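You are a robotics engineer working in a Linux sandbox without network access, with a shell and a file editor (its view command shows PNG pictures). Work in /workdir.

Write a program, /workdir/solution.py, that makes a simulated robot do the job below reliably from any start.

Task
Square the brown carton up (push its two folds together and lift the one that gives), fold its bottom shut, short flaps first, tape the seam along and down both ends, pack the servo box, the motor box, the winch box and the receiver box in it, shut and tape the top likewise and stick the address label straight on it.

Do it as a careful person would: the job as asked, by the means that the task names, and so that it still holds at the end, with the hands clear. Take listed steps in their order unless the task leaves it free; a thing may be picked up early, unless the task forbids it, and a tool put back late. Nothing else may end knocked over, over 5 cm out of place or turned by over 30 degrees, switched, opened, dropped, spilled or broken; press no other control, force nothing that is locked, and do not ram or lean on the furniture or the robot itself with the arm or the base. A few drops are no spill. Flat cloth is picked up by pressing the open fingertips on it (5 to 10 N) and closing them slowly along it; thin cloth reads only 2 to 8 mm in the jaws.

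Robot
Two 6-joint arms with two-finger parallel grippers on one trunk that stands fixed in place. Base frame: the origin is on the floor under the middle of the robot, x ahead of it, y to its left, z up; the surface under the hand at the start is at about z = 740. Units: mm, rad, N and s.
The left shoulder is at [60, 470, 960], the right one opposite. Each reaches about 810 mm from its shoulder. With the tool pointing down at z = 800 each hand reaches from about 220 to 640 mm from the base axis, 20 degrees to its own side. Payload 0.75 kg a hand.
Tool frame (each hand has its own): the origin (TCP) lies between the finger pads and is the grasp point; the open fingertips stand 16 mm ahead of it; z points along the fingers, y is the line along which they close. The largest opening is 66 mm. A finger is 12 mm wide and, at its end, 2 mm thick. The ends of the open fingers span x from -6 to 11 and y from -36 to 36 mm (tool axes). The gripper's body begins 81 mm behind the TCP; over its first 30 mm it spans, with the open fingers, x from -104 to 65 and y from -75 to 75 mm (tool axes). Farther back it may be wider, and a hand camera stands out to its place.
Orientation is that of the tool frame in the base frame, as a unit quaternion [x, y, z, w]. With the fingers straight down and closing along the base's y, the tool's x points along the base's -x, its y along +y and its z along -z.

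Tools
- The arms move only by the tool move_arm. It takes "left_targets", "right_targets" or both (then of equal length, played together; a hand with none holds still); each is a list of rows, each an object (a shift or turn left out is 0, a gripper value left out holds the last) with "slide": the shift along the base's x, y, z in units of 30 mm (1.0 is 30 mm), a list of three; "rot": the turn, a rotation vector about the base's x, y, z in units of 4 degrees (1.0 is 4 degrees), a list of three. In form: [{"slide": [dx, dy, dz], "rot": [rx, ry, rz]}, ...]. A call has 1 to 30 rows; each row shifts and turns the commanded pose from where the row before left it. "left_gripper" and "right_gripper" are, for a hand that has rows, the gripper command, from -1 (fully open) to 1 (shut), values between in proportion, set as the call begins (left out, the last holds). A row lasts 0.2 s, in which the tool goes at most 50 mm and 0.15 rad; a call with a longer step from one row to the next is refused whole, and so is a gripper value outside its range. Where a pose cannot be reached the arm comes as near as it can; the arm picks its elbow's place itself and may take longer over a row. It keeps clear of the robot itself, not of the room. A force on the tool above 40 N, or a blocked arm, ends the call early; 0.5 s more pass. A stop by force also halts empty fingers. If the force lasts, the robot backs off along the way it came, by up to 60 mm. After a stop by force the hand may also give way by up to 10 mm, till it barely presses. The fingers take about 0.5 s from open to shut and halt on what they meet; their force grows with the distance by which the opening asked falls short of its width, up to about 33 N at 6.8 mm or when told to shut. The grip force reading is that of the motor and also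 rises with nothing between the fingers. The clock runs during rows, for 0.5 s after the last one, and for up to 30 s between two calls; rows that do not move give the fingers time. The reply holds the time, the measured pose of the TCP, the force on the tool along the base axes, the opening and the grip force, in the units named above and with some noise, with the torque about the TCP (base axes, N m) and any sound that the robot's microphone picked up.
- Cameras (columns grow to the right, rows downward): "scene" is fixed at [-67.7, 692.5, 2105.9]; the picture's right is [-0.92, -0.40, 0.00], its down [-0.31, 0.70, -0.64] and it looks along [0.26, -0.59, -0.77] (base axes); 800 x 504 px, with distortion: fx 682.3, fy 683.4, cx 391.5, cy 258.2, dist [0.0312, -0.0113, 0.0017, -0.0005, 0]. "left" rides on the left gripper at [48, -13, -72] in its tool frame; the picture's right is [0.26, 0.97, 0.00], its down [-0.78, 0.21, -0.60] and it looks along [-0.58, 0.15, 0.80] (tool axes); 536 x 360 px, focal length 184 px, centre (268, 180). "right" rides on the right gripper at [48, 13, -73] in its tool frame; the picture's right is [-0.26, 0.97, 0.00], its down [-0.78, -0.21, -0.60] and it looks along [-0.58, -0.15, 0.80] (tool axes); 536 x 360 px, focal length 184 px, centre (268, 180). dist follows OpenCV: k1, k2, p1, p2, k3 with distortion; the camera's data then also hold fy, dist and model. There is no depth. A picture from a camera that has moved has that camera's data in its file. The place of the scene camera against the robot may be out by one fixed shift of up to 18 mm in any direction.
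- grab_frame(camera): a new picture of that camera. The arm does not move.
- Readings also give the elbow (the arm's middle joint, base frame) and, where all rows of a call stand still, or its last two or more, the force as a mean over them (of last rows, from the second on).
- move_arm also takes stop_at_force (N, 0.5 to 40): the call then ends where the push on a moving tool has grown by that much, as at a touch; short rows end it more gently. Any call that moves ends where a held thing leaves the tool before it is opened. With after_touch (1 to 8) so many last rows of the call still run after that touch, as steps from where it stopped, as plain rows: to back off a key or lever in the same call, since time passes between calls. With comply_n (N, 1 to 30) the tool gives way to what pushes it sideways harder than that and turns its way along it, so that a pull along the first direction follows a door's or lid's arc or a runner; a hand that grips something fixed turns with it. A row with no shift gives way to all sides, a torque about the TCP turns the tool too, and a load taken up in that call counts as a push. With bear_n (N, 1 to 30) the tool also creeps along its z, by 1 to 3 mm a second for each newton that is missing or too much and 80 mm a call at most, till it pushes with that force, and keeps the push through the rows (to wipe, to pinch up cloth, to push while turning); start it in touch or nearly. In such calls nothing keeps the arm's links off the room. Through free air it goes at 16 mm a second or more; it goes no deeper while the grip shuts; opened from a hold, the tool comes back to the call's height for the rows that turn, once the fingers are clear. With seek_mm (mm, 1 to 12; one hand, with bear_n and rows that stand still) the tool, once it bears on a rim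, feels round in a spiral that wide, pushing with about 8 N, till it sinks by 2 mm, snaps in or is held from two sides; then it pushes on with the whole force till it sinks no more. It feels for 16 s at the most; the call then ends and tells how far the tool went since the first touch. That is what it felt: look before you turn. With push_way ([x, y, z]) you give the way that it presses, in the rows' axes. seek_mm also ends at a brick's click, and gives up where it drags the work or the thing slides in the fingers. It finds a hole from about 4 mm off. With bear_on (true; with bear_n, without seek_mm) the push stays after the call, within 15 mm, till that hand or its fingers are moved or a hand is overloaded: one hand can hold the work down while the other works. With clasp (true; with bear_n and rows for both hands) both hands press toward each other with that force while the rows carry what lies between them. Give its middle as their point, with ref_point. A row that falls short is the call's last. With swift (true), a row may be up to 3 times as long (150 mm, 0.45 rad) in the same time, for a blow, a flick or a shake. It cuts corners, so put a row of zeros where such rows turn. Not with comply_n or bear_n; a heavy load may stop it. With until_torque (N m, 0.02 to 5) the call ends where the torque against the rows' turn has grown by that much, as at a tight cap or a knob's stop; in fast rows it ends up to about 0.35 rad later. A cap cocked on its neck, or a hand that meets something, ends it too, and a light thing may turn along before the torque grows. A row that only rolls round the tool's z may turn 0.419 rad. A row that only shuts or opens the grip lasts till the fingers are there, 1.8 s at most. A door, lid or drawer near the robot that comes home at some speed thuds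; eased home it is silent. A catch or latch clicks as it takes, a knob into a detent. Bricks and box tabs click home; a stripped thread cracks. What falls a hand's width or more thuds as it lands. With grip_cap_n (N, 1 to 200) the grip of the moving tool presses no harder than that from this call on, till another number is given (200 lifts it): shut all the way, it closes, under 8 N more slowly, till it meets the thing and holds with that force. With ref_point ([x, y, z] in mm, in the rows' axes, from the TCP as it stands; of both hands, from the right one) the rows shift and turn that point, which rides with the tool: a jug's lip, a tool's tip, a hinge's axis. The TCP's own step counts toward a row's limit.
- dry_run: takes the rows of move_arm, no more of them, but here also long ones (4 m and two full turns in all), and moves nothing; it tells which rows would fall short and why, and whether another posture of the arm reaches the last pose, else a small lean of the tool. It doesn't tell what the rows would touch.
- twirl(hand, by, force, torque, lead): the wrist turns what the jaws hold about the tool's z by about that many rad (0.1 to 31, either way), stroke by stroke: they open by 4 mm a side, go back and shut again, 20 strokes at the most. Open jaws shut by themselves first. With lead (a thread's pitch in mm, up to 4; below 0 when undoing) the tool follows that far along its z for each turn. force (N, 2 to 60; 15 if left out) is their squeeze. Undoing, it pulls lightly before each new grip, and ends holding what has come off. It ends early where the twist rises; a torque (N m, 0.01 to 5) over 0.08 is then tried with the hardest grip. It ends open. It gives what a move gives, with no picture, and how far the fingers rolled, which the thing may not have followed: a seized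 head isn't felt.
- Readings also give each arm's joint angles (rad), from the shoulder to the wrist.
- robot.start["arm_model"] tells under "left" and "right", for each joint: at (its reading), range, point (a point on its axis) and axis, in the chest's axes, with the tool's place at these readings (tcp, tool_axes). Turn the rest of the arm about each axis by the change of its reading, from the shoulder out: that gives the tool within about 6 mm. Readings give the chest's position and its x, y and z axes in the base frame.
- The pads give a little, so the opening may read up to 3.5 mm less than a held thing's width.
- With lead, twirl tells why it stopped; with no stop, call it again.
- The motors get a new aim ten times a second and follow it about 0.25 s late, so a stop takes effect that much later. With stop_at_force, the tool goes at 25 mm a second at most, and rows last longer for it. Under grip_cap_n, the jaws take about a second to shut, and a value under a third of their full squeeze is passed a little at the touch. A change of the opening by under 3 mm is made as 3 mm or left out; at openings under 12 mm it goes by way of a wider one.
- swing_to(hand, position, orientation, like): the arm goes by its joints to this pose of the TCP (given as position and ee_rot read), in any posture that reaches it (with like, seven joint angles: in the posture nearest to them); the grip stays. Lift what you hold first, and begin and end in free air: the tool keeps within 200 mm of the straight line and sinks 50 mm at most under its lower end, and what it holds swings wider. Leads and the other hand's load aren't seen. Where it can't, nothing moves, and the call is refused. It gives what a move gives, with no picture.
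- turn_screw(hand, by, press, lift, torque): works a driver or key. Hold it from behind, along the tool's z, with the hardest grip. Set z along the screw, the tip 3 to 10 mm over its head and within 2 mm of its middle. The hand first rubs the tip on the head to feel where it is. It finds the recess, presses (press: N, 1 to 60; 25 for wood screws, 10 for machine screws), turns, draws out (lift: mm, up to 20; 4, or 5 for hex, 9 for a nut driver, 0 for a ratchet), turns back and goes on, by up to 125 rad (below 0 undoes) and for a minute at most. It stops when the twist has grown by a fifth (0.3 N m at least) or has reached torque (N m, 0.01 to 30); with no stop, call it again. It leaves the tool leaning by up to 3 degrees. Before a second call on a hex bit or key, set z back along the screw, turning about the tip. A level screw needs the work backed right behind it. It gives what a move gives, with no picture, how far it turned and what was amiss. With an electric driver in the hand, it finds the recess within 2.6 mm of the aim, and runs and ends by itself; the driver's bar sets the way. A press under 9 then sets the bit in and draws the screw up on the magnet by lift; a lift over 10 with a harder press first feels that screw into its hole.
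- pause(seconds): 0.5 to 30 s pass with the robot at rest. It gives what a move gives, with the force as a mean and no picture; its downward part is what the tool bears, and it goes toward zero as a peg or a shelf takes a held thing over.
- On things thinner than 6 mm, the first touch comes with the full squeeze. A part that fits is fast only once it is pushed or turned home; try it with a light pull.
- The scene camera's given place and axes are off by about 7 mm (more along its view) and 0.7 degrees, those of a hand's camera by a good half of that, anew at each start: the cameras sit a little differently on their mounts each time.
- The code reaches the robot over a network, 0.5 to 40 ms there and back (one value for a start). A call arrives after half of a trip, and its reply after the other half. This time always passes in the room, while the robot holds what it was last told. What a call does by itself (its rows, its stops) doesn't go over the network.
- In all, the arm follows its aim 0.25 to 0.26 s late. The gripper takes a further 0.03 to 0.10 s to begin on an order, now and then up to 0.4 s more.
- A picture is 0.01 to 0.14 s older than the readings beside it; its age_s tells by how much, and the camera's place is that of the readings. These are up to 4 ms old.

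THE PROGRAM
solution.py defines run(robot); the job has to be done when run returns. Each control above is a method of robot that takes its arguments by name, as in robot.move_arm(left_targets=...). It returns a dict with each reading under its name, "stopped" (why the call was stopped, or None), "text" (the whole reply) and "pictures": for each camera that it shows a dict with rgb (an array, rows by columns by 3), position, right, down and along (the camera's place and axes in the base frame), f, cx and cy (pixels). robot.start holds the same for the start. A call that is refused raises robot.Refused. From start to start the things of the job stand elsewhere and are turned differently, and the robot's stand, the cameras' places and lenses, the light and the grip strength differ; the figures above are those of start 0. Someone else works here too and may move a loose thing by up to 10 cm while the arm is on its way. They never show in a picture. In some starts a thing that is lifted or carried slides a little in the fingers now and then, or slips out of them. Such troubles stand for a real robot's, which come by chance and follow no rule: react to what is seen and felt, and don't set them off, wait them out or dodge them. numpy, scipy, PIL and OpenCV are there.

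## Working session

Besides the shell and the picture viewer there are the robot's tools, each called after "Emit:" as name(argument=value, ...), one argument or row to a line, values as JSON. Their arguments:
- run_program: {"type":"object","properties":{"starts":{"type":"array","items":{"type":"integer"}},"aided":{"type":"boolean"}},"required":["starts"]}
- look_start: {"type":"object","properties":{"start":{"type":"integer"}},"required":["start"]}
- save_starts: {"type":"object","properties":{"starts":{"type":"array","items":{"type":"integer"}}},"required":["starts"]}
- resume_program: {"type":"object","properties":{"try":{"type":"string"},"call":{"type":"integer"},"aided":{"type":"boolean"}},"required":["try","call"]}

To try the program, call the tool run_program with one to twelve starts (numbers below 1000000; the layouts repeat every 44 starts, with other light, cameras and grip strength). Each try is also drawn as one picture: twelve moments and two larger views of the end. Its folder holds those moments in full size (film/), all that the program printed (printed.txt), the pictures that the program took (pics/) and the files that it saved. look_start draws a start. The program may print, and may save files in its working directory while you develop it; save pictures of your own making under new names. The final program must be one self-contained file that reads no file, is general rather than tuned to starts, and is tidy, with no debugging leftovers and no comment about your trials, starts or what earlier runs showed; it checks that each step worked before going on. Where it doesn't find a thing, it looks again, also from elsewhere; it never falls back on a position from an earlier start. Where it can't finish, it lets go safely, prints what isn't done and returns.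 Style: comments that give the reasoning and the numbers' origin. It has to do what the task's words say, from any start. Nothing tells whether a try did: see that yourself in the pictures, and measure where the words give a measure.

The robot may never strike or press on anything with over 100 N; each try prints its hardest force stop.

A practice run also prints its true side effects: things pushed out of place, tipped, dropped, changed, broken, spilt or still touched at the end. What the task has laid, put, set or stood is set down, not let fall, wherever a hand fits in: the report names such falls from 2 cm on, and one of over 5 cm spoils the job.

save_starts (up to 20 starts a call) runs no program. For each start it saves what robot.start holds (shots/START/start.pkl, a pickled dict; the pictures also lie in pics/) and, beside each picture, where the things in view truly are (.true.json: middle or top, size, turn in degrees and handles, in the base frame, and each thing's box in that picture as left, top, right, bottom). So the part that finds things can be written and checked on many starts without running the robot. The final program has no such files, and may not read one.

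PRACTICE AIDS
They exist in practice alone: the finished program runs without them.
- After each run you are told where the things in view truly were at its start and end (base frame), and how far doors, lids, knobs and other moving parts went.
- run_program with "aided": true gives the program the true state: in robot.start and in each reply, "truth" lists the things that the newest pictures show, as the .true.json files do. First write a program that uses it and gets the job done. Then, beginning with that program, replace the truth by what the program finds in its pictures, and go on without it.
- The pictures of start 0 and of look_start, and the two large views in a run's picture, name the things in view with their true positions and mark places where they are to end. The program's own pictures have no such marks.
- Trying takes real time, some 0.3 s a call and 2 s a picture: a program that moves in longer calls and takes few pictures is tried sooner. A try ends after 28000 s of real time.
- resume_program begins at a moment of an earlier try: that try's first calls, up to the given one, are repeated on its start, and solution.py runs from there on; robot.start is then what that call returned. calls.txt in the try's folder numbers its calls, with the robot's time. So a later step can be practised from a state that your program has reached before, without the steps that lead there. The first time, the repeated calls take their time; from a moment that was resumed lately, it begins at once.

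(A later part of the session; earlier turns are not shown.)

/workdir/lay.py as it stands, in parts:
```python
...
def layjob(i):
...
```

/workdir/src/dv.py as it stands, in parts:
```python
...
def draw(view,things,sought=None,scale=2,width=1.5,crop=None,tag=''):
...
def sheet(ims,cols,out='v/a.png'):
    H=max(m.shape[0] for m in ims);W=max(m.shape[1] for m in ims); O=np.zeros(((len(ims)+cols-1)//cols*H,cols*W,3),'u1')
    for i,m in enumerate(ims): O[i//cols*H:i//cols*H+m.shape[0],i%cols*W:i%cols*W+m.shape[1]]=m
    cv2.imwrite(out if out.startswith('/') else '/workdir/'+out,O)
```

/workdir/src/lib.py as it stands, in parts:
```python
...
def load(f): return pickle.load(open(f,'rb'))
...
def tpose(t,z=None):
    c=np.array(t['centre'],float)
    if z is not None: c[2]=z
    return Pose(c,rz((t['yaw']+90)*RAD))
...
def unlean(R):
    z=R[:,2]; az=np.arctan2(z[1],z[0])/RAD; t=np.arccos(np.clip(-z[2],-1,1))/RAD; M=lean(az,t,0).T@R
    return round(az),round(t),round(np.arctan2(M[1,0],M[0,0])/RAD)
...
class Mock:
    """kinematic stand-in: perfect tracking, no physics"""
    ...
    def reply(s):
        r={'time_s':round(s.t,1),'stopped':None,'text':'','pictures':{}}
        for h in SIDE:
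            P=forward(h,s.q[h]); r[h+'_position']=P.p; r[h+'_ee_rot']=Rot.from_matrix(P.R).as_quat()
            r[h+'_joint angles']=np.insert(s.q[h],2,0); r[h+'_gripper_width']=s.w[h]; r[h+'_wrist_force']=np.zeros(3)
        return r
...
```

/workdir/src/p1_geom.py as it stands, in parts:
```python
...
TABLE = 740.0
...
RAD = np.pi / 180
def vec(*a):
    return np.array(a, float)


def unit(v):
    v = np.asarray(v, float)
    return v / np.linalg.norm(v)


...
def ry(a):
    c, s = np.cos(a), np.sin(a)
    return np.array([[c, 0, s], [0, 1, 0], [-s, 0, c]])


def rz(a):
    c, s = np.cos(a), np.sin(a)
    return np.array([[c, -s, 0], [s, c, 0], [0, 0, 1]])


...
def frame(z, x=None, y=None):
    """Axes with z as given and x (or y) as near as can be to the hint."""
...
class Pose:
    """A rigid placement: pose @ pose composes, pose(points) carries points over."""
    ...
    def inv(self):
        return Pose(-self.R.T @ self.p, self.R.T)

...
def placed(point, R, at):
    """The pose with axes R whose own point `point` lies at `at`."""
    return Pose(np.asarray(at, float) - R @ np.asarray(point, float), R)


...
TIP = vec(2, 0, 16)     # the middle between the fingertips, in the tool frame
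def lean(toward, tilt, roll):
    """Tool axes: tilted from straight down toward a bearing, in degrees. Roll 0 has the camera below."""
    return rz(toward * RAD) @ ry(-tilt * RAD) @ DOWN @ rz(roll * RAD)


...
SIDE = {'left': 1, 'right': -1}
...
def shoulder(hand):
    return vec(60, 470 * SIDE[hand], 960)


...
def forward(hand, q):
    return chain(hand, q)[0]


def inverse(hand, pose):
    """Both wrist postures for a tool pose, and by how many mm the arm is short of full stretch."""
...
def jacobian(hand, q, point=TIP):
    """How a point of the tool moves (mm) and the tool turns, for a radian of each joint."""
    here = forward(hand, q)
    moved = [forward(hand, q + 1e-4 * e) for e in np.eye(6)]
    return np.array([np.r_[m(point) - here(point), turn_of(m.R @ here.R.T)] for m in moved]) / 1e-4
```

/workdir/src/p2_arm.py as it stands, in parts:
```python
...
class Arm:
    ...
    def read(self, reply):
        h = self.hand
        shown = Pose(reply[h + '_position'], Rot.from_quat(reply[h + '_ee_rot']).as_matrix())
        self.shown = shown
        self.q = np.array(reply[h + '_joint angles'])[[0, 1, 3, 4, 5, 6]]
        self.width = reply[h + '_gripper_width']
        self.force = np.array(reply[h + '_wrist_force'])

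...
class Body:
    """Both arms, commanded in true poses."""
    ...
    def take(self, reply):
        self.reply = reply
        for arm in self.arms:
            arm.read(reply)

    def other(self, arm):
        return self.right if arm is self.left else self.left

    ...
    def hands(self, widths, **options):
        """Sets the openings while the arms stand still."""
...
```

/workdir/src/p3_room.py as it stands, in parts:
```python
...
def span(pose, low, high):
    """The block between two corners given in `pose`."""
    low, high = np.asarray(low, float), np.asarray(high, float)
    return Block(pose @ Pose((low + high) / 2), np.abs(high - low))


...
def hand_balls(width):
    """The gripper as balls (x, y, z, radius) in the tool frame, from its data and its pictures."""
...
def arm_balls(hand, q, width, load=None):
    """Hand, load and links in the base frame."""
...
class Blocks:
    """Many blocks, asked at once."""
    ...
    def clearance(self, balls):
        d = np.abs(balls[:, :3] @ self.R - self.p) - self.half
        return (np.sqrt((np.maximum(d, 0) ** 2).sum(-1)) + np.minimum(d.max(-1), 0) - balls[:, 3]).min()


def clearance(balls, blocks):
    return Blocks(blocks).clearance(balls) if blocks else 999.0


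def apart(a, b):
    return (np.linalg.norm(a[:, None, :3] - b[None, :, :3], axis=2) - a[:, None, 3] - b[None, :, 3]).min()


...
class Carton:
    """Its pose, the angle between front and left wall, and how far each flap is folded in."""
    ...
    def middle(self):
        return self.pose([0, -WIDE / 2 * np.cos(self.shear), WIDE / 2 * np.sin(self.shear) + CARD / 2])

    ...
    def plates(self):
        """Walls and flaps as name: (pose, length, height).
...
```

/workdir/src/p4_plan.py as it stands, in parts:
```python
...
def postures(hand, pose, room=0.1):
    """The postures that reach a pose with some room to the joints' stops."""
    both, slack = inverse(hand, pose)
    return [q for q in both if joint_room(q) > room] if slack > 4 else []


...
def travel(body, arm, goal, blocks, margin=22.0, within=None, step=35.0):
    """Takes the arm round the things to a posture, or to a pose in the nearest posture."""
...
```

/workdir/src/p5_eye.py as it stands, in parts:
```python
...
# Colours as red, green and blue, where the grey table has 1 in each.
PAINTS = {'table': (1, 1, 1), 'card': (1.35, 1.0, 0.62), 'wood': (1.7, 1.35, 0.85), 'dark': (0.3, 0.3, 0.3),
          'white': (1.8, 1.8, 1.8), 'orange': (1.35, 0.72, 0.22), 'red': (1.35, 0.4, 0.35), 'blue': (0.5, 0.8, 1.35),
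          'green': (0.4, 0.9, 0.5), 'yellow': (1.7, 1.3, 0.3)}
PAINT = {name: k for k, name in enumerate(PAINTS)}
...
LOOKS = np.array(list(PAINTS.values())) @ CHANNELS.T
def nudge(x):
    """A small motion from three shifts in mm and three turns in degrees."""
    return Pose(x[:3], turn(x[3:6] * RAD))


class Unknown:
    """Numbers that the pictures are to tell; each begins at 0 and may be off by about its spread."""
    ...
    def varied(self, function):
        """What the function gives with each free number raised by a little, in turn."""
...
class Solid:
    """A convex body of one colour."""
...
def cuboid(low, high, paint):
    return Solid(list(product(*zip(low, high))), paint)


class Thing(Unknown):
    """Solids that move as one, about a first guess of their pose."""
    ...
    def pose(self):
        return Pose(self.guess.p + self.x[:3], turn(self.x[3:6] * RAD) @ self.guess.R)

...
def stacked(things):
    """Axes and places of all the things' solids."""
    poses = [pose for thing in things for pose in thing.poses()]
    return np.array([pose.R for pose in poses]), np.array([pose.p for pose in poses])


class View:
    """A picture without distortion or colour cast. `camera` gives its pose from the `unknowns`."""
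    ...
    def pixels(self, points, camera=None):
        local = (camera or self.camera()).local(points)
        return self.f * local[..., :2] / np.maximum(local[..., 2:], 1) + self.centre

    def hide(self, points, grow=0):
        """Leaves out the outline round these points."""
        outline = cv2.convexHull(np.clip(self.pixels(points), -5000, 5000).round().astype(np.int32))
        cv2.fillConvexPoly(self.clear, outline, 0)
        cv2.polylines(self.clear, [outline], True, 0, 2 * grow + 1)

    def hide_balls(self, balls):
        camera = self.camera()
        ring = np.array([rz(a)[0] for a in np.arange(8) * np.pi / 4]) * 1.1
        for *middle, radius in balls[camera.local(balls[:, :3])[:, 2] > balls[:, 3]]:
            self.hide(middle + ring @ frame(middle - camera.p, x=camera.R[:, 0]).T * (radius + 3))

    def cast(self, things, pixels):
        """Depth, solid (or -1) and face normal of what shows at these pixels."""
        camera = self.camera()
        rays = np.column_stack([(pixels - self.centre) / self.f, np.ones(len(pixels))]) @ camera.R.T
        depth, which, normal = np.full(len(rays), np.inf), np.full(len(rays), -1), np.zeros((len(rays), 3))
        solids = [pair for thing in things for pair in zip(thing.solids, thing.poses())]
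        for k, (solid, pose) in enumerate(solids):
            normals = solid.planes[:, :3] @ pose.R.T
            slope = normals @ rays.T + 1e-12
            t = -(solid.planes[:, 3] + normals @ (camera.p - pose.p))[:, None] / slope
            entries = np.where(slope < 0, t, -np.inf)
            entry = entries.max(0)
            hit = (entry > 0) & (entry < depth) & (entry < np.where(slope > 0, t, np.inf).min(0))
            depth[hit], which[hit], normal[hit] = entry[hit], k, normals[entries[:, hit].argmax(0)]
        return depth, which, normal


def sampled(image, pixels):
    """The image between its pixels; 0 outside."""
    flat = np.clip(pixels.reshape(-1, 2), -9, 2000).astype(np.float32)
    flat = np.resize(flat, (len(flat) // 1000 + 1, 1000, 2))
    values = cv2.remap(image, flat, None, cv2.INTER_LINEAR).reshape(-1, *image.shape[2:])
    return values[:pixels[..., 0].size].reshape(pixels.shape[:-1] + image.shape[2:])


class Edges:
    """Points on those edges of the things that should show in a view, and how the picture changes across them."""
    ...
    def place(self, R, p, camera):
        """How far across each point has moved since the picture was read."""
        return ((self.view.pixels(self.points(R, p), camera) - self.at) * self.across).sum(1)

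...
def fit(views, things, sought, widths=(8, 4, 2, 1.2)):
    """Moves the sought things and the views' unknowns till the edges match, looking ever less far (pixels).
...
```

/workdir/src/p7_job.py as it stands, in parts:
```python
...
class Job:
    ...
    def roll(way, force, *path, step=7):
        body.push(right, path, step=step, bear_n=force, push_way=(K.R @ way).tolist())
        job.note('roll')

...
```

View /workdir/v/a.png

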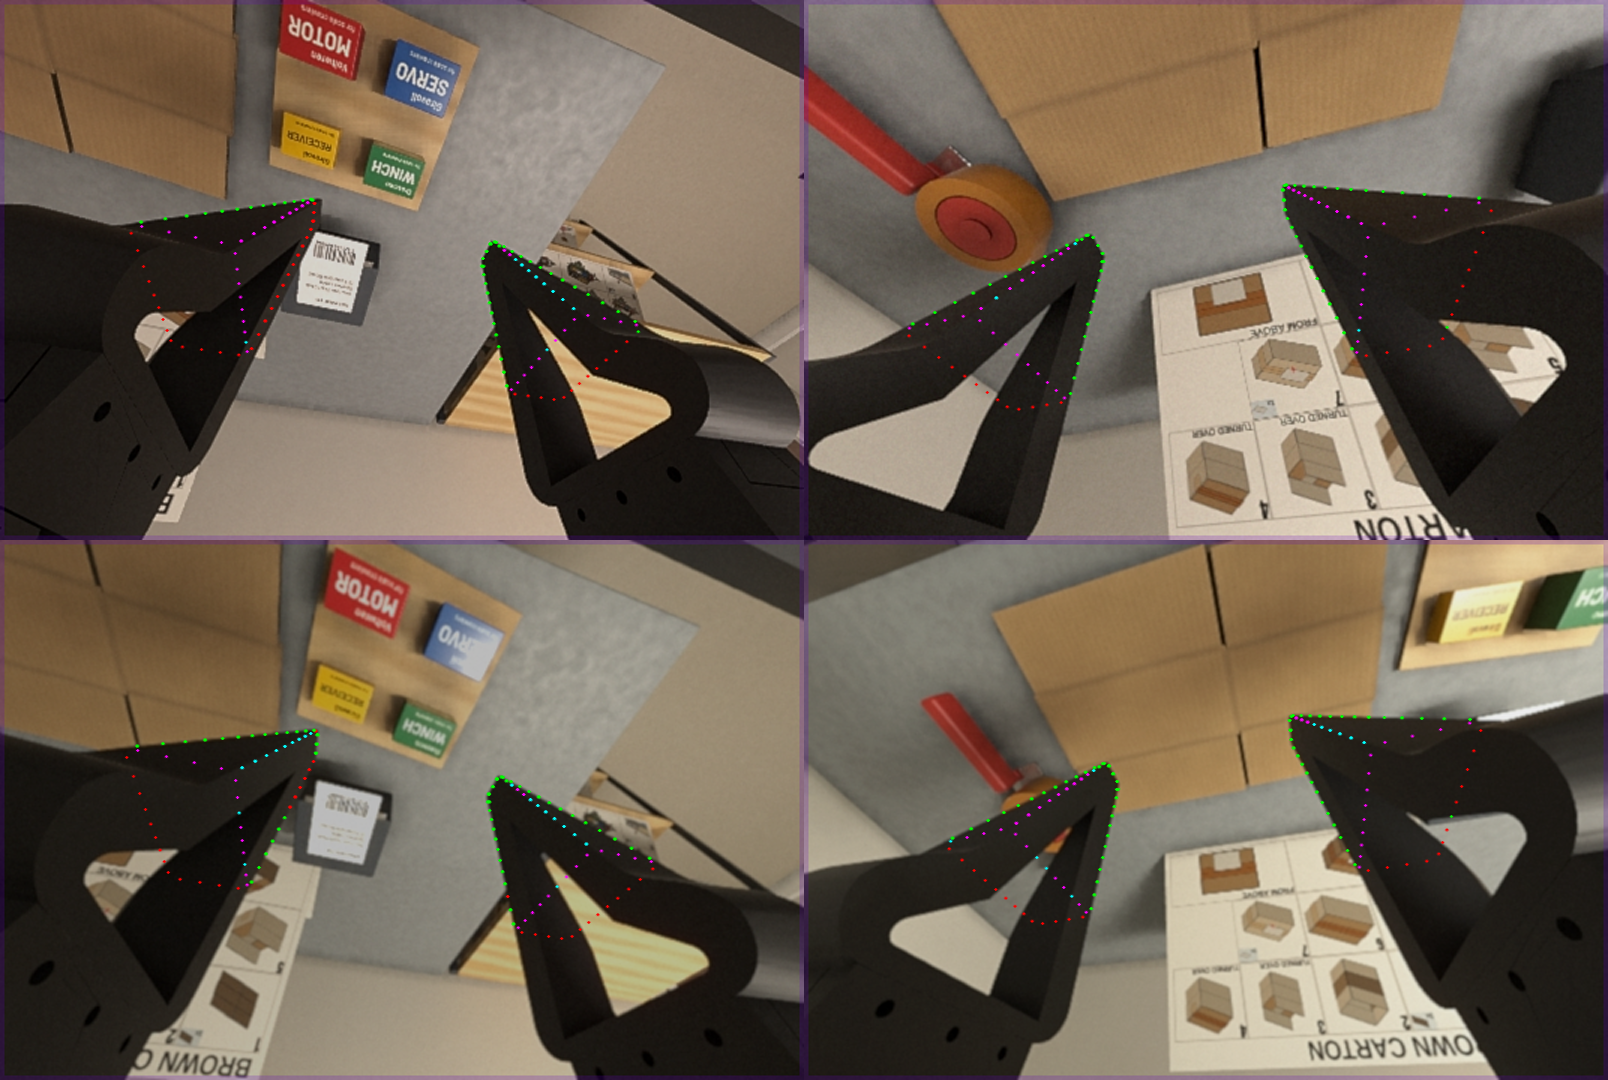

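```bash
cd /workdir; cat > src/p6_things.py <<'E'

# ---------------------------------------------------------------- the things' shapes

def drum(middle, radius, low, high, paint):
    ring = [(middle[0] + radius * np.cos(a), middle[1] + radius * np.sin(a)) for a in np.arange(20) * np.pi / 10]
    return Solid([(x, y, z) for x, y in ring for z in (low, high)], paint)


def centred(size, paint):
    return cuboid(-np.array(size) / 2, np.array(size) / 2, paint)


def finger(side, width):
    """The front 46 mm of a finger, a wedge with a knife edge, as its pictures show it."""
    corners = [(x, 0, 16) for x in (-2.4, 8)] + [(x, y, -30) for x in (-18, 16.7) for y in (4.2, 21.9)]
    return (np.array(corners) + Y * width / 2) * (1, side, 1)


# Sizes and colours of the goods, each lying with its long side along y.
BOXES = {'servo': ((48, 66, 32), 'blue'), 'motor': ((44, 68, 40), 'red'),
         'winch': ((46, 64, 36), 'green'), 'receiver': ((44, 60, 24), 'yellow')}
BOARD = (190, 200, 9)
LABEL = vec(114, 76)
# The feeder in the frame of the label that lies on it.
FEEDER = [cuboid((-57, -38, -0.5), (57, 38, 0), 'white'), cuboid((-33, -60, -75), (85, 60, -1), 'dark')]
# The tape gun lying on its side: origin in its middle, x toward the roller, z up.
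GUN = [drum((40, 7.5), 55, -24, 24, 'orange'), drum((40, 7.5), 36, -25, 26, 'red'),
       cuboid((-154, -29, -15), (-22, -8, 15), 'red')]
ON_TABLE = vec(1, 1, 0, 0, 0, 0.3)      # a spread for what can only slide and turn


class CartonThing(Thing):
    """The carton with its shear and its flaps' angles as further unknowns."""

    FLAPS = list(product(WALLS, ('top', 'bottom')))
    PLATES = [cuboid((0, -length / 2, -CARD / 2), (height, length / 2, CARD / 2), 'card')
              for _, length, height in Carton(Pose()).plates().values()]

    def __init__(self, carton, spread=(0,) * 6, shear=0, flaps=None):
        super().__init__(self.PLATES, Pose(carton.middle), [*spread, shear] + [(flaps or {}).get(f, 0) for f in self.FLAPS])
        self.first = carton

    @property
    def carton(self):
        first = self.first
        folds = {flap: first.folds.get(flap, 0) + x * RAD for flap, x in zip(self.FLAPS, self.x[7:])}
        return Carton(self.pose @ self.guess.inv() @ first.pose, first.shear + self.x[6] * RAD, folds)

    def poses(self):
        return [pose for pose, _, _ in self.carton.plates().values()]


# ---------------------------------------------------------------- the cameras

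def nominal_mount(hand):
    s = SIDE[hand]
    return Pose((48.3, -12.75 * s, -72.6), frame((-0.577, 0.153 * s, 0.802), x=(0.256 * s, 0.967, 0)))


def table_grey(pictures):
    """The table's colour in a camera: of all that is neither dark nor glaring, it is the bluest wide patch."""
    rgb = np.concatenate([cv2.blur(p['rgb'], (5, 5))[::4, ::4].reshape(-1, 3) for p in pictures]).astype(float) + 1
    light = rgb.mean(1)
    rgb = rgb[(light > 0.5 * np.percentile(light, 80)) & (rgb.max(1) < 240)]
    blueness = rgb[:, 2] / rgb[:, 0]
    low, high = np.percentile(blueness, (80, 95))
    return np.median(rgb[(blueness >= low) & (blueness <= high)], axis=0)


class Eyes:
    """The three cameras, with the errors of their places and of the joints' readings."""

    def __init__(self, body):
        self.body = body
        self.grey = {name: table_grey([picture]) for name, picture in body.reply['pictures'].items()}
        self.offsets = {arm.hand: Unknown([2.0] * 6) for arm in body.arms}
        self.mounts = {arm.hand: Unknown([3] * 3 + [0] * 3) for arm in body.arms}
        self.scene = Unknown([12] * 3 + [0.6] * 3)

    def mount(self, hand):
        """The camera in the tool frame. It turns about the fingertips, which the pictures pin down."""
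        return Pose(TIP) @ nudge(self.mounts[hand].x) @ Pose(-TIP) @ nominal_mount(hand)

    def view(self, name, picture=None):
        picture = picture or self.body.robot.grab_frame(camera=name)['pictures'][name]
        if name == 'scene':
            given = Pose(picture['position'], np.column_stack([picture[k] for k in ('right', 'down', 'along')]))
            view = View(picture, self.grey[name], lambda: given @ nudge(self.scene.x), [self.scene])
        else:
            q, offset = getattr(self.body, name).q, self.offsets[name]
            stray = Unknown([1.5] * 3 + [0.25] * 3)      # what play and sag leave over
            view = View(picture, self.grey[name],
                        lambda: forward(name, q + offset.x * RAD) @ nudge(stray.x) @ self.mount(name),
                        [stray, offset, self.mounts[name]])
        for arm in self.body.arms:
            balls = arm_balls(arm.hand, arm.joints, round(arm.width))
            if arm.hand != name:
                view.hide_balls(balls)
                continue
            view.hide_balls(balls[len(hand_balls(0)):])
            tool = view.camera() @ self.mount(name).inv()
            for side in (1, -1):
                root = [(x, side * (arm.width / 2 + y), z) for x, y, z in
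                        ((19, 42, -42), (-26, 6, -62), (-26, 45, -62), (15, 6, -66), (19, 45, -62))]
                view.hide(tool(np.vstack([finger(side, arm.width), root])), 4)
        return view
E
cat > m3.py <<'E'
import sys,glob; sys.path.insert(0,'src'); from lib import *
st=int(sys.argv[1]); run=f'runs/006_start{st}'
class R0: start=load(f'shots/{st}/start.pkl')
body=Body(R0); eyes=Eyes(body); print(eyes.grey)
T=load(run+'/T0.pkl')
for h in SIDE:
    recs=[load(f) for f in sorted(glob.glob(run+f'/c_{h}_*.pkl'))]
    eyes.grey[h]=table_grey([r[0] for r in recs]); print(eyes.grey[h])
    pic=dict(recs[0][0],rgb=np.percentile([r[0]['rgb'] for r in recs],75,axis=0))
    S=[Solid(finger(s,66),'dark') for s in (1,-1)]
    for s in S: s.edges=s.edges[s.edges[:,:,2].max(1)>0]
    F=Thing(S,Pose()); print(fit([View(pic,eyes.grey[h],lambda:eyes.mount(h),[eyes.mounts[h]])],[F],[F],(12,6,3,1.5)),eyes.mounts[h].x)
    eyes.mounts[h].spread[:]=[0,0,0,.25,.25,.25]
V=[]
for h in SIDE:
    for f in sorted(glob.glob(run+f'/c_{h}_*.pkl')):
        r=load(f); body.take(r[2]); V.append(eyes.view(h,r[0])); V[-1].h=h; V[-1].q=getattr(body,h).q; V[-1].pic=r[0]
def things():
    C=CartonThing(Carton(tpose(T['brown carton'],740),2*RAD),ON_TABLE*15,1)
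    B=Thing([centred(BOARD,'wood')],Pose(vec(*T['goods board']['centre'][:2],744.5),tpose(T['goods board']).R),ON_TABLE*15)
    G=[Thing([centred(*BOXES[n])],tpose(T[n+' box']),ON_TABLE*15) for n in GOODS]
    L=Thing(FEEDER,tpose(T['address label']),ON_TABLE*15)
    t=T.get('red tape gun',dict(centre=[467,-516,769],yaw=4)); U=Thing(GUN,Pose(t['centre'],rz(t['yaw']*RAD)),ON_TABLE*15)
    return [C,B,*G,L,U]
if __name__=='__main__':
    th=things(); t0=time.time()
    print(fit(V,th,th[:2],(16,8,4))); print(fit(V,th,th,(4,2,1.2)),time.time()-t0)
    np.set_printoptions(precision=2)
    for h in SIDE:
        print(h,eyes.offsets[h].x,OFFS[st][h],eyes.mounts[h].x); S=np.array([v.unknowns[0].x for v in V if v.h==h]); print(' stray',S.std(0))
    for t in th: print(t.x[:7])
    sheet([draw(v,th,scale=1.5) for v in V[1::8]],2)
    # colours
    col={}
    for v in V:
        px=np.array(list(product(range(5,530,6),range(5,355,6))),float); px=px[sampled(v.clear,px)>.99]
        w=[v.cast(th,px+d)[1] for d in ((0,0),(3,0),(-3,0),(0,3),(0,-3))]; ok=(np.array(w)==w[0]).all(0)
        paints=np.array([s.paint for t in th for s in t.solids]+[0])[w[0]]; rgb=sampled(v.image,px)@np.linalg.inv(CHANNELS).T
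        cam=v.camera(); ray=np.c_[(px-v.centre)/v.f,np.ones(len(px))]@cam.R.T; P=cam.p+ray*((740-cam.p[2])/ray[:,2:]); c=th[0].pose.p
        ok&=(w[0]>=0)|((ray[:,2]<0)&(abs(P[:,0]-c[0]-20)<170)&(abs(P[:,1]-c[1])<450))
        for k in set(paints[ok]): col.setdefault((k,v.h),[]).append(rgb[ok&(paints==k)])
    for (k,h),c in sorted(col.items()):
        c=np.vstack(c); print(list(PAINTS)[k],h,np.median(c,0),'chroma',np.percentile(c[:,0]/c.sum(1),(10,50,90)),np.percentile(c[:,2]/c.sum(1),(10,50,90)),'light',np.percentile(c.mean(1),(10,90)))
E
time python3 m3.py 1
```

```text
{'scene': array([124., 119., 108.]), 'right': array([141., 140., 128.]), 'left': array([203., 199., 184.])}
[209. 205. 190.]
[(np.float64(60.0), np.float64(1.0))] [-1.  -1.3 -0.9  0.   0.   0. ]
[160. 159. 147.]
[(np.float64(60.0), np.float64(1.0))] [-5.2  1.3 -2.6  0.   0.   0. ]
[(np.float64(5311.0), np.float64(0.9847486349086801)), (np.float64(1903.0), np.float64(0.9264319495533369))]
[(np.float64(5296.0), np.float64(0.9835725075528701)), (np.float64(1868.0), np.float64(0.9373661670235546)), (np.float64(469.0), np.float64(0.6673773987206824)), (np.float64(820.0), np.float64(0.8439024390243902)), (np.float64(498.0), np.float64(0.570281124497992)), (np.float64(857.0), np.float64(0.7152858809801633)), (np.float64(2686.0), np.float64(0.7851824274013403)), (np.float64(1464.0), np.float64(0.8975409836065574))] 4.978525161743164
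left [-0.64 -0.23  0.16  2.73  0.29  0.56] [-1.23, -0.33, -0.03, 2.79, 0.33, 0.36] [-0.98 -1.33 -0.87 -0.34 -0.2  -0.01]
 stray [0.42 0.47 0.47 0.08 0.07 0.08]
right [-1.12 -0.1   0.09  1.17  2.17 -2.15] [-0.83, 1.17, -1.28, 1.17, 2.34, -2.11] [-5.22  1.35 -2.59  0.25 -0.29 -0.05]
 stray [0.52 0.6  0.68 0.09 0.09 0.11]
[-4.86 -3.39  0.    0.    0.   -0.48  1.33]
[-2.51 -2.78  0.    0.    0.   -0.16]
[-2.   -3.34  0.    0.    0.   -0.11]
[-2.78 -2.55  0.    0.    0.   -0.16]
[-2.44 -3.08  0.    0.    0.   -0.02]
[-2.48 -3.73  0.    0.    0.   -0.21]
[-3.65 -5.19  0.    0.    0.   -0.24]
[-9.74 -2.57  0.    0.    0.    0.38]
table left [0.75 0.74 0.73] chroma [0.33 0.34 0.34] [0.32 0.33 0.33] light [0.48 0.96]
table right [0.92 0.91 0.9 ] chroma [0.33 0.34 0.34] [0.32 0.33 0.33] light [0.56 1.16]
card left [0.91 0.73 0.51] chroma [0.42 0.42 0.43] [0.23 0.24 0.24] light [0.56 0.81]
card right [1.22 0.98 0.69] chroma [0.42 0.42 0.43] [0.23 0.24 0.24] light [0.84 1.07]
wood left [1.03 0.85 0.61] chroma [0.39 0.41 0.43] [0.23 0.25 0.26] light [0.55 1.02]
wood right [1.48 1.3  1.03] chroma [0.37 0.39 0.42] [0.25 0.27 0.28] light [0.69 1.4 ]
dark left [0.48 0.49 0.5 ] chroma [0.32 0.33 0.36] [0.31 0.34 0.35] light [0.19 0.6 ]
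dark right [0.32 0.31 0.29] chroma [0.33 0.35 0.36] [0.31 0.32 0.34] light [0.23 0.79]
white left [1.21 1.23 1.28] chroma [0.32 0.32 0.35] [0.31 0.35 0.35] light [0.89 1.27]
white right [1.53 1.57 1.67] chroma [0.32 0.32 0.33] [0.34 0.35 0.35] light [1.42 1.64]
orange left [0.78 0.49 0.18] chroma [0.51 0.54 0.55] [0.11 0.13 0.16] light [0.4 0.6]
orange right [1.01 0.64 0.27] chroma [0.5  0.53 0.55] [0.12 0.14 0.18] light [0.35 0.79]
red left [1.07 0.44 0.42] chroma [0.38 0.55 0.66] [0.16 0.22 0.31] light [0.34 1.07]
red right [1.2  0.42 0.35] chroma [0.35 0.6  0.64] [0.16 0.18 0.33] light [0.42 1.5 ]
blue left [0.49 0.65 0.93] chroma [0.18 0.27 0.32] [0.35 0.41 0.52] light [0.25 1.2 ]
blue right [0.85 1.05 1.4 ] chroma [0.24 0.29 0.33] [0.35 0.39 0.46] light [0.23 1.6 ]
green left [0.58 0.81 0.56] chroma [0.24 0.3  0.34] [0.25 0.3  0.33] light [0.26 1.11]
green right [0.86 1.15 0.86] chroma [0.28 0.32 0.37] [0.21 0.31 0.35] light [0.25 1.62]
yellow left [1.15 0.94 0.22] chroma [0.39 0.5  0.54] [0.05 0.1  0.22] light [0.55 1.03]
yellow right [1.5  1.52 1.01] chroma [0.32 0.38 0.47] [0.17 0.24 0.35] light [0.74 1.61]
real	0m7.421s
user	0m9.328s
sys	0m0.301s
```

View /workdir/v/a.png

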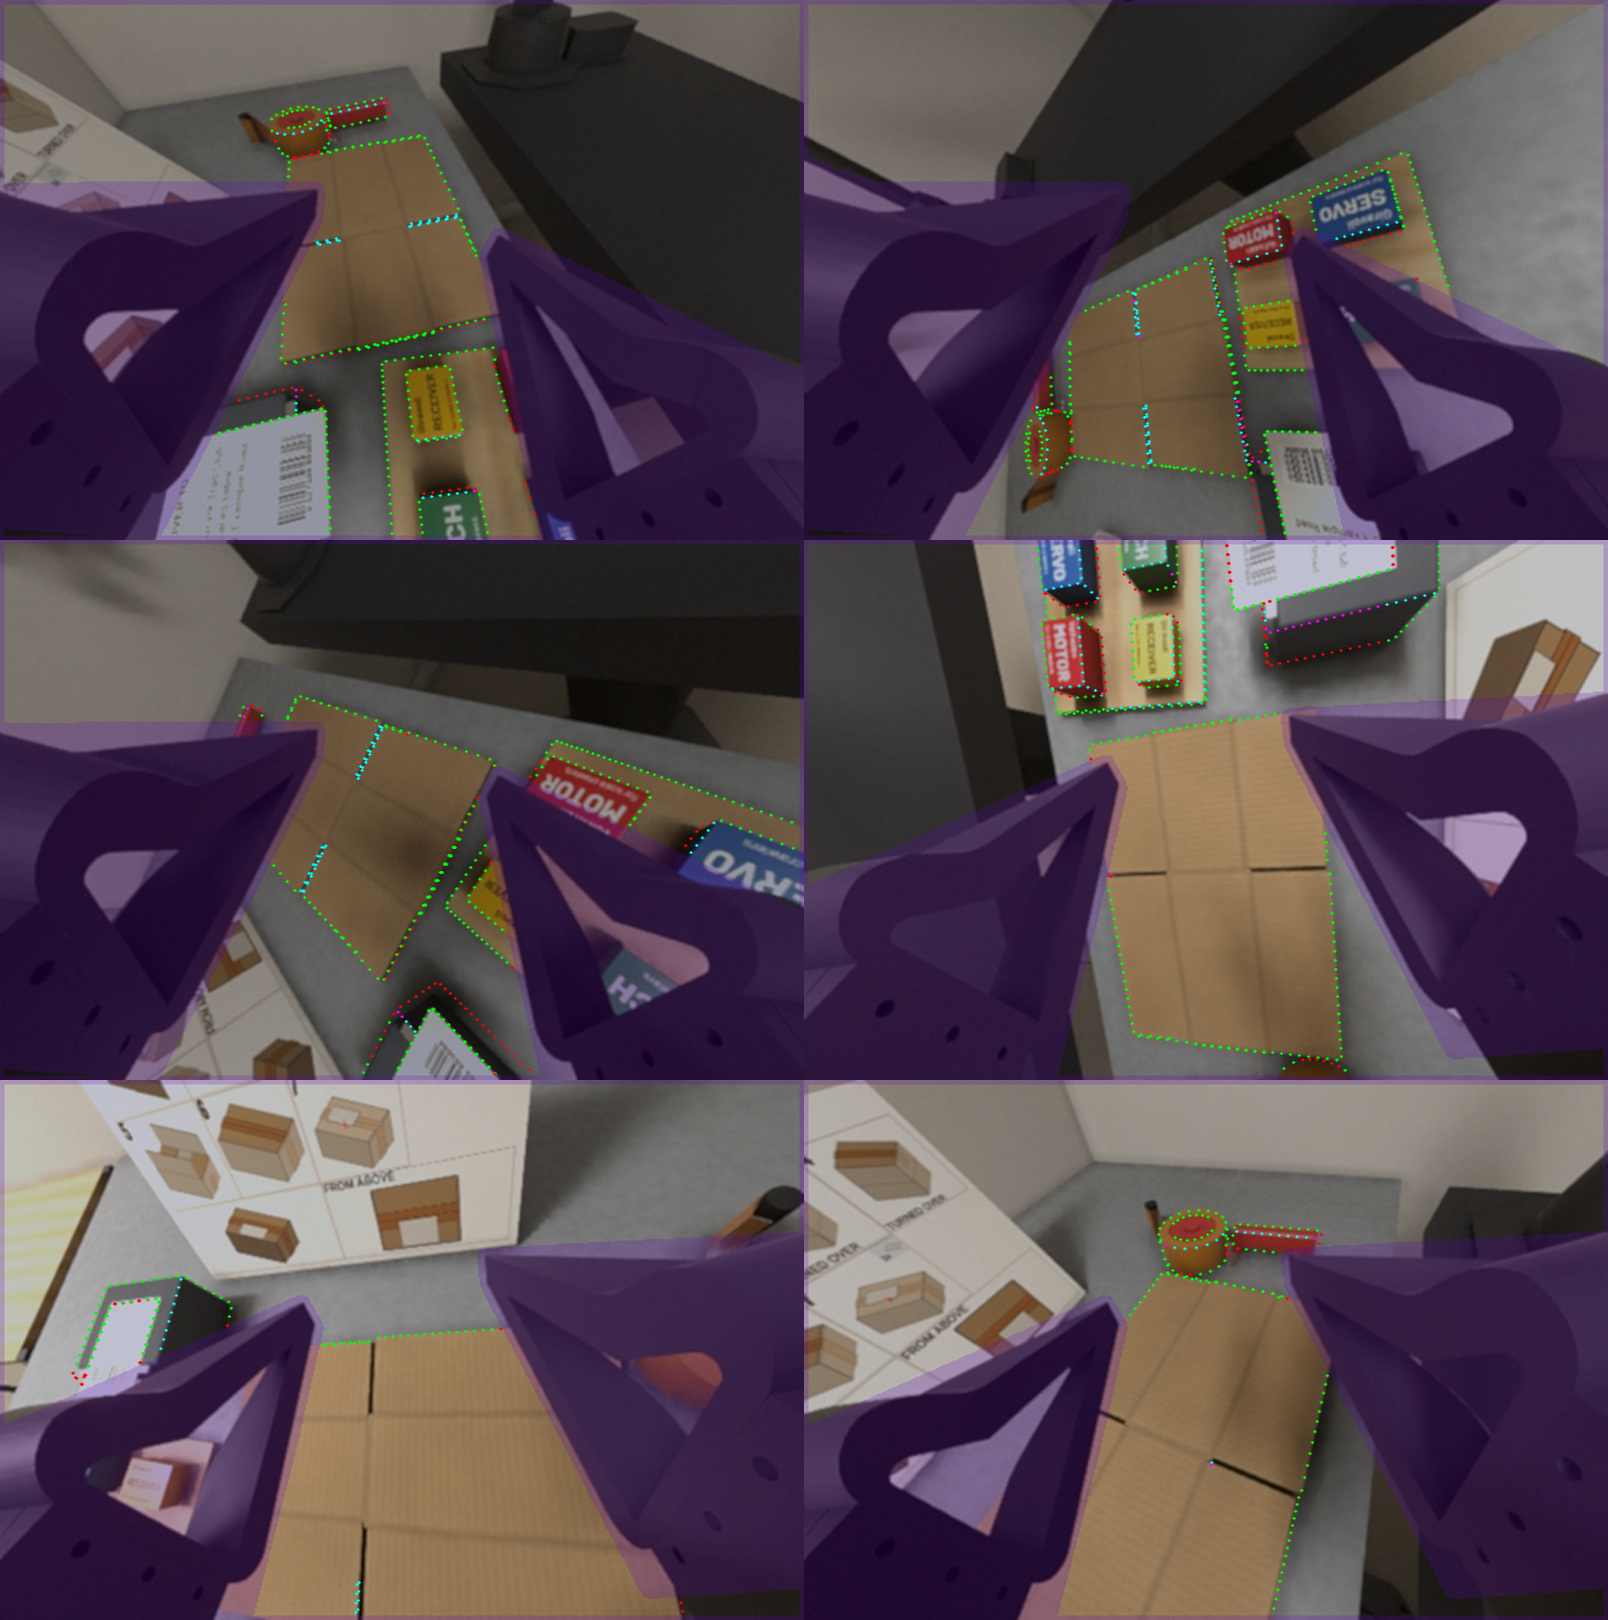

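```bash
cd /workdir; cat > m4.py <<'E'
import sys,glob; sys.path.insert(0,'src'); from lib import *
from lay import layjob
rng=np.random.default_rng(0)
AIM=unit((-0.33,0,0.94))
UNKNOWN_ROOM=[span(Pose(),(150,-900,600),(1000,900,830)), span(Pose((610,0,TABLE),ry(25*RAD)),(0,-600,0),(300,200,320)), span(Pose(),(-400,-1200,400),(1200,-680,2000))]
jobs=[layjob(i)[0] for i in (0,3,6,9,11,14)]
print([I(j.carton.pose.p) for j in jobs])
def things(job):
    return [CartonThing(job.carton),Thing([centred(BOARD,'wood')],job.board.pose)]+[Thing([centred(*BOXES[n])],b.pose) for n,b in job.goods.items()]+[Thing(FEEDER,job.label)]
TH=[things(j) for j in jobs]
class R0: start=load('shots/1/start.pkl')
body=Body(R0); eyes=Eyes(body); pic=R0.start['pictures']['left']; B=Blocks(UNKNOWN_ROOM+[span(Pose(), (-400, -700, 600), (175, 700, 820))]+ [span(Pose(shoulder(h)), (-100, -75, -250), (60, 75, -70)) for h in SIDE])
PARK={'left':inverse('left',Pose((300,620,1060),lean(30,20,0)))[0][0],'right':inverse('right',Pose((330,-540,1060),lean(-10,20,0)))[0][0]}
print(PARK)
out={}
for h in SIDE:
    arm=getattr(body,h); o=body.other(arm); o.q=PARK[o.hand]; ob=arm_balls(o.hand,o.q,66)
    eyes.mounts[h].spread[:]=[0,0,0,.25,.25,.25]
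    cand=[]
    while len(cand)<260:
        at=vec(430,(-60 if h=='left' else -170)+rng.uniform(-120,120),750)
        R=lean(rng.uniform(-180,180),rng.uniform(0,65),rng.uniform(0,360))
        cam=at-R@AIM*rng.uniform(250,430); P=Pose(cam-R@nominal_mount(h).p,R)
        for q in postures(h,P,0.3):
            if q[4]<0.45 or inverse(h,P)[1]<30 or abs(q[5])>2.6 or abs(q[3])>2: continue
            q=q.round(1); bl=arm_balls(h,q,66)
            if B.clearance(bl)<55 or apart(bl,ob)<70: continue
            arm.q=q; v=eyes.view(h,pic); infos=[]
            for th in TH:
                e=Edges(v,th,th,2); R_,p_=stacked(th); base=e.place(R_,p_,v.camera())
                J=(np.array([e.place(R_,p_,c) for u in v.unknowns for c in u.varied(v.camera)])-base)/LITTLE
                c0=v.camera(); Jw=(np.array([e.place(R_,p_,Pose((430,-100,0))@nudge(np.eye(6)[k]*LITTLE)@Pose((-430,100,0))@c0) for k in (0,1,5)])-base)/LITTLE
                J=np.vstack([J,Jw]); w=~e.plain/(1.7+(1.5*v.f/e.depth)**2)/6
                N=J*w@J.T; N[:6,:6]+=np.diag(1/vec(.8,.8,.8,.12,.12,.12)**2)
                infos.append(N[6:,6:]-N[6:,:6]@np.linalg.solve(N[:6,:6],N[:6,6:]))
            cand.append((q,np.array(infos)))
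    # job postures
    Js=[]
    while len(Js)<200:
        P=Pose((rng.uniform(300,560),rng.uniform(-200,250) if h=='left' else rng.uniform(-550,50),rng.uniform(750,950)),lean(rng.uniform(-180,180),rng.uniform(0,70),rng.uniform(0,360)))
        for q in postures(h,P):
            if q[4]<0 and rng.random()<.7: continue
            d=P.p-(430,-100,0); Js.append(np.c_[jacobian(h,q)[:,:3].T*RAD,np.zeros((3,3)),X,Y,np.cross(Z,d)*RAD])
    Js=np.array(Js); Q=np.einsum('nij,nik->jk',Js,Js)/len(Js)
    P0=np.diag(1/np.r_[[2]*6,[.25]*3,3,3,.4]**2)
    def cost(sel): return np.sqrt(np.trace(Q@np.linalg.inv(P0+sum(cand[i][1] for i in sel)),axis1=1,axis2=2))
    for n in (5,7,9):
        sel=list(range(n))
        for _ in range(3):
            for k in range(n): sel[k]=min((i for i in range(len(cand)) if i not in sel[:k]+sel[k+1:]),key=lambda i:(cost(sel[:k]+[i]+sel[k+1:])**2).mean())
        np.set_printoptions(precision=2); print(h,n,cost(sel)); out[h,n]=[cand[i][0] for i in sel]
    for q in out[h,7]: print(q,I(forward(h,q).p),unlean(forward(h,q).R))
pickle.dump(out,open('survey.pkl','wb'))
E
time python3 m4.py
```

```text
['[350,-270,740]', '[362,-75,740]', '[437,-89,740]', '[444,-148,740]', '[462,-116,740]', '[419,-85,740]']
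{'left': array([-0.6, -0.5,  2.1,  0. ,  1.2, -0. ]), 'right': array([-0.3, -0.5,  2.1,  0. ,  1.2, -0.1])}
left 5 [1.14 1.07 1.09 1.05 1.12 1.06]
left 7 [1.01 0.89 0.9  0.9  0.91 0.88]
left 9 [0.88 0.79 0.79 0.81 0.8  0.77]
[0.7 0.  2.2 1.6 0.6 0.3] [322,102,989] (-80, 62, -131)
[ 1.3  0.2  2.1 -1.3  0.7 -1.2] [296,86,915] (-21, 50, 180)
[0.5 0.7 1.1 0.6 1.6 0.4] [434,137,923] (-140, 37, -137)
[ 1.3  0.4  1.8 -1.2  0.8 -1.5] [322,27,912] (-16, 52, -168)
[0.2 0.8 1.  1.1 1.5 2.3] [556,188,966] (-104, 63, 126)
[ 1.5  0.6  1.2 -0.7  1.1  1.6] [215,-89,952] (-22, 40, -14)
[ 0.3  0.5  1.4  0.6  1.2 -2. ] [506,222,929] (-97, 32, 23)
right 5 [1.41 1.45 1.37 1.39 1.38 1.4 ]
right 7 [1.18 1.13 1.17 1.16 1.19 1.17]
right 9 [1.04 1.03 1.02 1.02 1.04 1.02]
[ 1.2  0.8  0.9 -0.7  1.6 -0.6] [372,-24,936] (-32, 41, -138)
[ 1.6 -0.3  2.7 -1.2  1.1  0.3] [221,-280,933] (6, 56, -114)
[ 0.  -0.1  2.4  1.1  1.1  0.3] [327,-311,944] (85, 53, 141)
[ 0.3  0.6  1.2  0.1  1.6 -1.5] [494,-315,913] (176, 16, 73)
[-0.2 -0.5  2.7  0.9  0.7 -2. ] [303,-416,921] (41, 39, -25)
[ 0.3  0.7  1.   0.3  1.7 -2.5] [508,-270,928] (148, 23, -13)
[ 1.5  0.9  1.  -1.   1.9 -2. ] [252,-20,927] (-35, 68, 125)
real	0m31.003s
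user	0m30.697s
sys	0m0.484s
```

```bash
cd /workdir; python3 - <<'E'
import re
p='src/p5_eye.py'; s=open(p).read()
s=s.replace("""PAINTS = {'table': (1, 1, 1), 'card': (1.35, 1.0, 0.62), 'wood': (1.7, 1.35, 0.85), 'dark': (0.3, 0.3, 0.3),
          'white': (1.8, 1.8, 1.8), 'orange': (1.35, 0.72, 0.22), 'red': (1.35, 0.4, 0.35), 'blue': (0.5, 0.8, 1.35),
          'green': (0.4, 0.9, 0.5), 'yellow': (1.7, 1.3, 0.3)}""",
"""PAINTS = {'table': (1, 1, 1), 'card': (1.22, 0.98, 0.69), 'wood': (1.4, 1.18, 0.88), 'dark': (0.3, 0.3, 0.3),
          'white': (1.6, 1.6, 1.6), 'orange': (1.05, 0.66, 0.26), 'red': (1.2, 0.42, 0.38), 'blue': (0.5, 0.72, 1.1),
          'green': (0.5, 0.85, 0.52), 'yellow': (1.45, 1.22, 0.3)}""")
s=s.replace('''    def hide(self, points, grow=0):
        """Leaves out the outline round these points."""
        outline = cv2.convexHull(np.clip(self.pixels(points), -5000, 5000).round().astype(np.int32))
        cv2.fillConvexPoly(self.clear, outline, 0)
        cv2.polylines(self.clear, [outline], True, 0, 2 * grow + 1)
''','''    def blank(self, image, points, camera, grow=0):
        """Sets all within the outline round these points to 0."""
        outline = cv2.convexHull(np.clip(self.pixels(points, camera), -5000, 5000).round().astype(np.int32))
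        cv2.fillConvexPoly(image, outline, 0)
        cv2.polylines(image, [outline], True, 0, 2 * grow + 1)
''')
s=s.replace("self.hide(middle + ring @ frame(middle - camera.p, x=camera.R[:, 0]).T * (radius + 3))","self.blank(self.clear, middle + ring @ frame(middle - camera.p, x=camera.R[:, 0]).T * (radius + 3), camera)")
s=s.replace('''    def cast(self, things, pixels):''','''    def likeness(self, paint):
        """How much each pixel has this colour, from 0 to 1. Glare makes colours paler."""
        image = cv2.blur(self.image, (3, 3))
        tint = image[..., 1:] / (image[..., :1] + 0.04)
        own = (LOOKS[paint, 1:] / LOOKS[paint, 0]).astype(np.float32)
        if not own.any():
            return np.clip(image[..., 0] / LOOKS[paint, 0], 0, 1) ** 2 * (np.abs(tint).sum(-1) < 0.25)
        strength = np.linalg.norm(own)
        nearest = np.clip(tint @ own / strength ** 2, 0.75, 1.25)[..., None] * own
        return np.exp(-((tint - nearest) ** 2).sum(-1) / (0.02 + 0.22 * strength) ** 2)

    def cast(self, things, pixels):''')
s+='''

def search(views, things, thing, shifts, turns):
    """Tries the thing at all these shifts and turns about the upright, and moves it to where its colour shows best."""
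    parts = [(solid, pose) for solid, pose in zip(thing.solids, thing.poses()) if solid.paint != PAINT['dark']]
    paints = {solid.paint for solid, _ in parts}
    rng = np.random.default_rng(0)
    inside = np.vstack([pose(rng.dirichlet([0.15] * len(solid.corners), 100 // len(parts)) @ solid.corners) for solid, pose in parts])
    middle = inside.mean(0)
    # The colour has to end where the thing does.
    rim = inside[ConvexHull(inside[:, :2]).vertices]
    outside = np.vstack([rim, (rim + np.roll(rim, 1, 0)) / 2])
    outside += 22 * (outside - middle) * (1, 1, 0) / np.linalg.norm((outside - middle)[:, :2], axis=1, keepdims=True)
    points = (np.vstack([inside, outside]) - middle).astype(np.float32)
    weights = np.r_[[1 / len(inside)] * len(inside), [-0.4 / len(outside)] * len(outside)]
    scores = np.zeros((len(turns), len(shifts)))
    for view in views:
        camera = view.camera()
        like = np.max([view.likeness(paint) for paint in paints], axis=0)
        pro, contra = view.clear.copy(), view.clear.copy()
        for other in things:
            for solid, pose in zip(other.solids, other.poses()) if other is not thing else ():
                corners = pose(solid.corners)
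                if camera.local(corners)[:, 2].min() > 20:
                    if any(np.abs(LOOKS[solid.paint, 1:] - LOOKS[paint, 1:]).sum() < 0.15 for paint in paints):
                        view.blank(pro, corners, camera)
                    if np.linalg.norm(corners - camera.p, axis=1).min() < np.linalg.norm(middle - camera.p) - 40:
                        view.blank(contra, corners, camera)
        evidence = cv2.blur((like * pro - 0.5 * (1 - like) * contra).astype(np.float32), (3, 3))
        places = camera.local(middle + shifts).astype(np.float32)[:, None]
        for k, angle in enumerate(turns):
            local = places + points @ (rz(angle).T @ camera.R).astype(np.float32)
            scores[k] += sampled(evidence, view.f * local[..., :2] / np.maximum(local[..., 2:], 1) + view.centre.astype(np.float32)) @ weights
    k, j = np.unravel_index(scores.argmax(), scores.shape)
    thing.move(placed(middle, rz(turns[k]), middle + shifts[j]))
    return scores[k, j]


def patch(x, y, step):
    """Shifts along the table, up to x and y either way."""
    return np.array([(u, v, 0) for u in np.arange(-(x // step), x // step + 1) for v in np.arange(-(y // step), y // step + 1)]) * step
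'''
s=s.replace('''    def poses(self):
        return [self.pose] * len(self.solids)
''','''    def poses(self):
        return [self.pose] * len(self.solids)

    def move(self, motion):
        self.guess = motion @ self.pose
        self.x[:6] = 0
''')
open(p,'w').write(s)
p='src/p6_things.py'; s=open(p).read()
s=s.replace("        self.first = carton\n","        self.first = Carton(self.guess.inv() @ carton.pose, carton.shear, carton.folds)\n").replace("self.pose @ self.guess.inv() @ first.pose","self.pose @ first.pose")
i=s.index('class Eyes:')
s=s[:i]+'''class Eyes:
    """The three cameras, with the errors of their places and of the joints' readings."""

    def __init__(self, body):
        self.body = body
        self.grey = {}
        self.offsets = {hand: Unknown([2.0] * 6) for hand in SIDE}
        self.mounts = {hand: Unknown([3] * 3 + [0] * 3) for hand in SIDE}
        self.scene = Unknown([12] * 3 + [0.6] * 3)

    def mount(self, hand):
        """The camera in the tool frame. It turns about the fingertips, which the pictures pin down."""
        return Pose(TIP) @ nudge(self.mounts[hand].x) @ Pose(-TIP) @ nominal_mount(hand)

    def shoot(self, name):
        """A picture, with the arms as they stood."""
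        return name, self.body.robot.grab_frame(camera=name)['pictures'][name], [copy(arm) for arm in self.body.arms]

    def view(self, name, picture, arms):
        if name == 'scene':
            given = Pose(picture['position'], np.column_stack([picture[k] for k in ('right', 'down', 'along')]))
            view = View(picture, self.grey[name], lambda: given @ nudge(self.scene.x), [self.scene])
        else:
            q, offset = next(arm.q for arm in arms if arm.hand == name), self.offsets[name]
            stray = Unknown([0.8] * 3 + [0.13] * 3)      # what play and sag leave over
            view = View(picture, self.grey[name],
                        lambda: forward(name, q + offset.x * RAD) @ nudge(stray.x) @ self.mount(name),
                        [stray, offset, self.mounts[name]])
        camera = view.camera()
        for arm in arms:
            balls = arm_balls(arm.hand, arm.q + self.offsets[arm.hand].x * RAD, round(arm.width))
            view.hide_balls(balls[len(hand_balls(0)):] if arm.hand == name else balls)
            for side in (1, -1) if arm.hand == name else ():
                root = [(x, side * (arm.width / 2 + y), z) for x, y, z in
                        ((19, 42, -42), (-26, 6, -62), (-26, 45, -62), (15, 6, -66), (19, 45, -62))]
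                view.blank(view.clear, (camera @ self.mount(name).inv())(np.vstack([finger(side, arm.width), root])), camera, 4)
        return view

    def learn_mount(self, hand, pictures):
        """Finds the camera's shift from the open fingers, which alone stay dark in all its pictures."""
        fingers = Thing([Solid(finger(side, OPEN), 'dark') for side in (1, -1)], Pose())
        for solid in fingers.solids:
            solid.edges = solid.edges[solid.edges[..., 2].max(1) > 0]
        picture = dict(pictures[0], rgb=np.percentile([p['rgb'] for p in pictures], 75, axis=0))
        fit([View(picture, self.grey[hand], lambda: self.mount(hand), [self.mounts[hand]])], [fingers], [fingers], (12, 6, 3, 1.5))
        self.mounts[hand].spread = vec(0, 0, 0, 0.25, 0.25, 0.25)


# Postures that look at the table from many sides, picked so that together they tell each joint's error.
SURVEY = {'left': [(0.2, 0.8, 1.0, 1.1, 1.5, 2.3), (0.5, 0.7, 1.1, 0.6, 1.6, 0.4), (1.5, 0.6, 1.2, -0.7, 1.1, 1.6),
                   (1.3, 0.2, 2.1, -1.3, 0.7, -1.2), (0.7, 0.0, 2.2, 1.6, 0.6, 0.3), (0.3, 0.5, 1.4, 0.6, 1.2, -2.0)],
          'right': [(0.0, -0.1, 2.4, 1.1, 1.1, 0.3), (1.6, -0.3, 2.7, -1.2, 1.1, 0.3), (1.2, 0.8, 0.9, -0.7, 1.6, -0.6),
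                    (1.5, 0.9, 1.0, -1.0, 1.9, -2.0), (0.3, 0.7, 1.0, 0.3, 1.7, -2.5), (0.3, 0.6, 1.2, 0.1, 1.6, -1.5),
                    (-0.2, -0.5, 2.7, 0.9, 0.7, -2.0)]}
PARKED = {'left': vec(-0.5, -0.5, 2.1, 0, 1.2, 0), 'right': vec(-0.2, -0.5, 2.1, 0, 1.2, 0)}
# Before anything is found: the height of the things on the table, the leaflet behind them and the wall on the right.
UNSEEN_ROOM = [span(Pose(), (150, -900, 600), (1000, 900, 830)), span(Pose(), (-400, -1200, 400), (1200, -680, 2000)),
               span(Pose((610, 0, TABLE), ry(25 * RAD)), (0, -600, 0), (300, 200, 320))]


def survey(body, eyes):
    shots = []
    body.hands({arm: OPEN for arm in body.arms})
    for arm in body.arms:
        travel(body, arm, PARKED[arm.hand], UNSEEN_ROOM, margin=45, step=45)
    for arm in body.arms:
        shots.append(eyes.shoot('scene'))
        for q in SURVEY[arm.hand]:
            travel(body, arm, vec(*q), UNSEEN_ROOM, margin=45, step=45)
            shots.append(eyes.shoot(arm.hand))
        shots.append(eyes.shoot('scene'))
        travel(body, arm, PARKED[arm.hand], UNSEEN_ROOM, margin=45, step=45)
    return shots
'''
open(p,'w').write(s)
p='src/p1_geom.py'; s=open(p).read(); s='from copy import copy\n'+s; open(p,'w').write(s)
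E
cat > solution.py <<'E'
import sys; sys.path.insert(0,'/workdir/src'); from lib import *
def run(robot):
    body=Body(Spy(robot)); eyes=Eyes(body); shots=survey(body,eyes)
    for n,p,a in shots: p['rgb']=cv2.imencode('.png',p['rgb'])[1]
    pickle.dump(([(n,p,[vars(x)|dict(shown=None,goal=None,mount=None) for x in a]) for n,p,a in shots],dict(TR)),open('survey.pkl','wb'))
E
python3 - <<'E'
import sys; sys.path.insert(0,'/workdir/src'); from lib import *
class E0:
    def shoot(s,n): return 0
for i in (0,11,19):
    s=load(f'/workdir/shots/{i}/start.pkl'); m=Mock({h:np.array(s[h+'_joint angles'])[[0,1,3,4,5,6]] for h in SIDE}); b=Body(m); t=time.time(); survey(b,E0()); print(m.t,m.n,time.time()-t)
E
```

```text
62.69999999999998 19 0.47272706031799316
61.499999999999986 19 0.4359602928161621
62.69999999999998 19 0.4546663761138916
```

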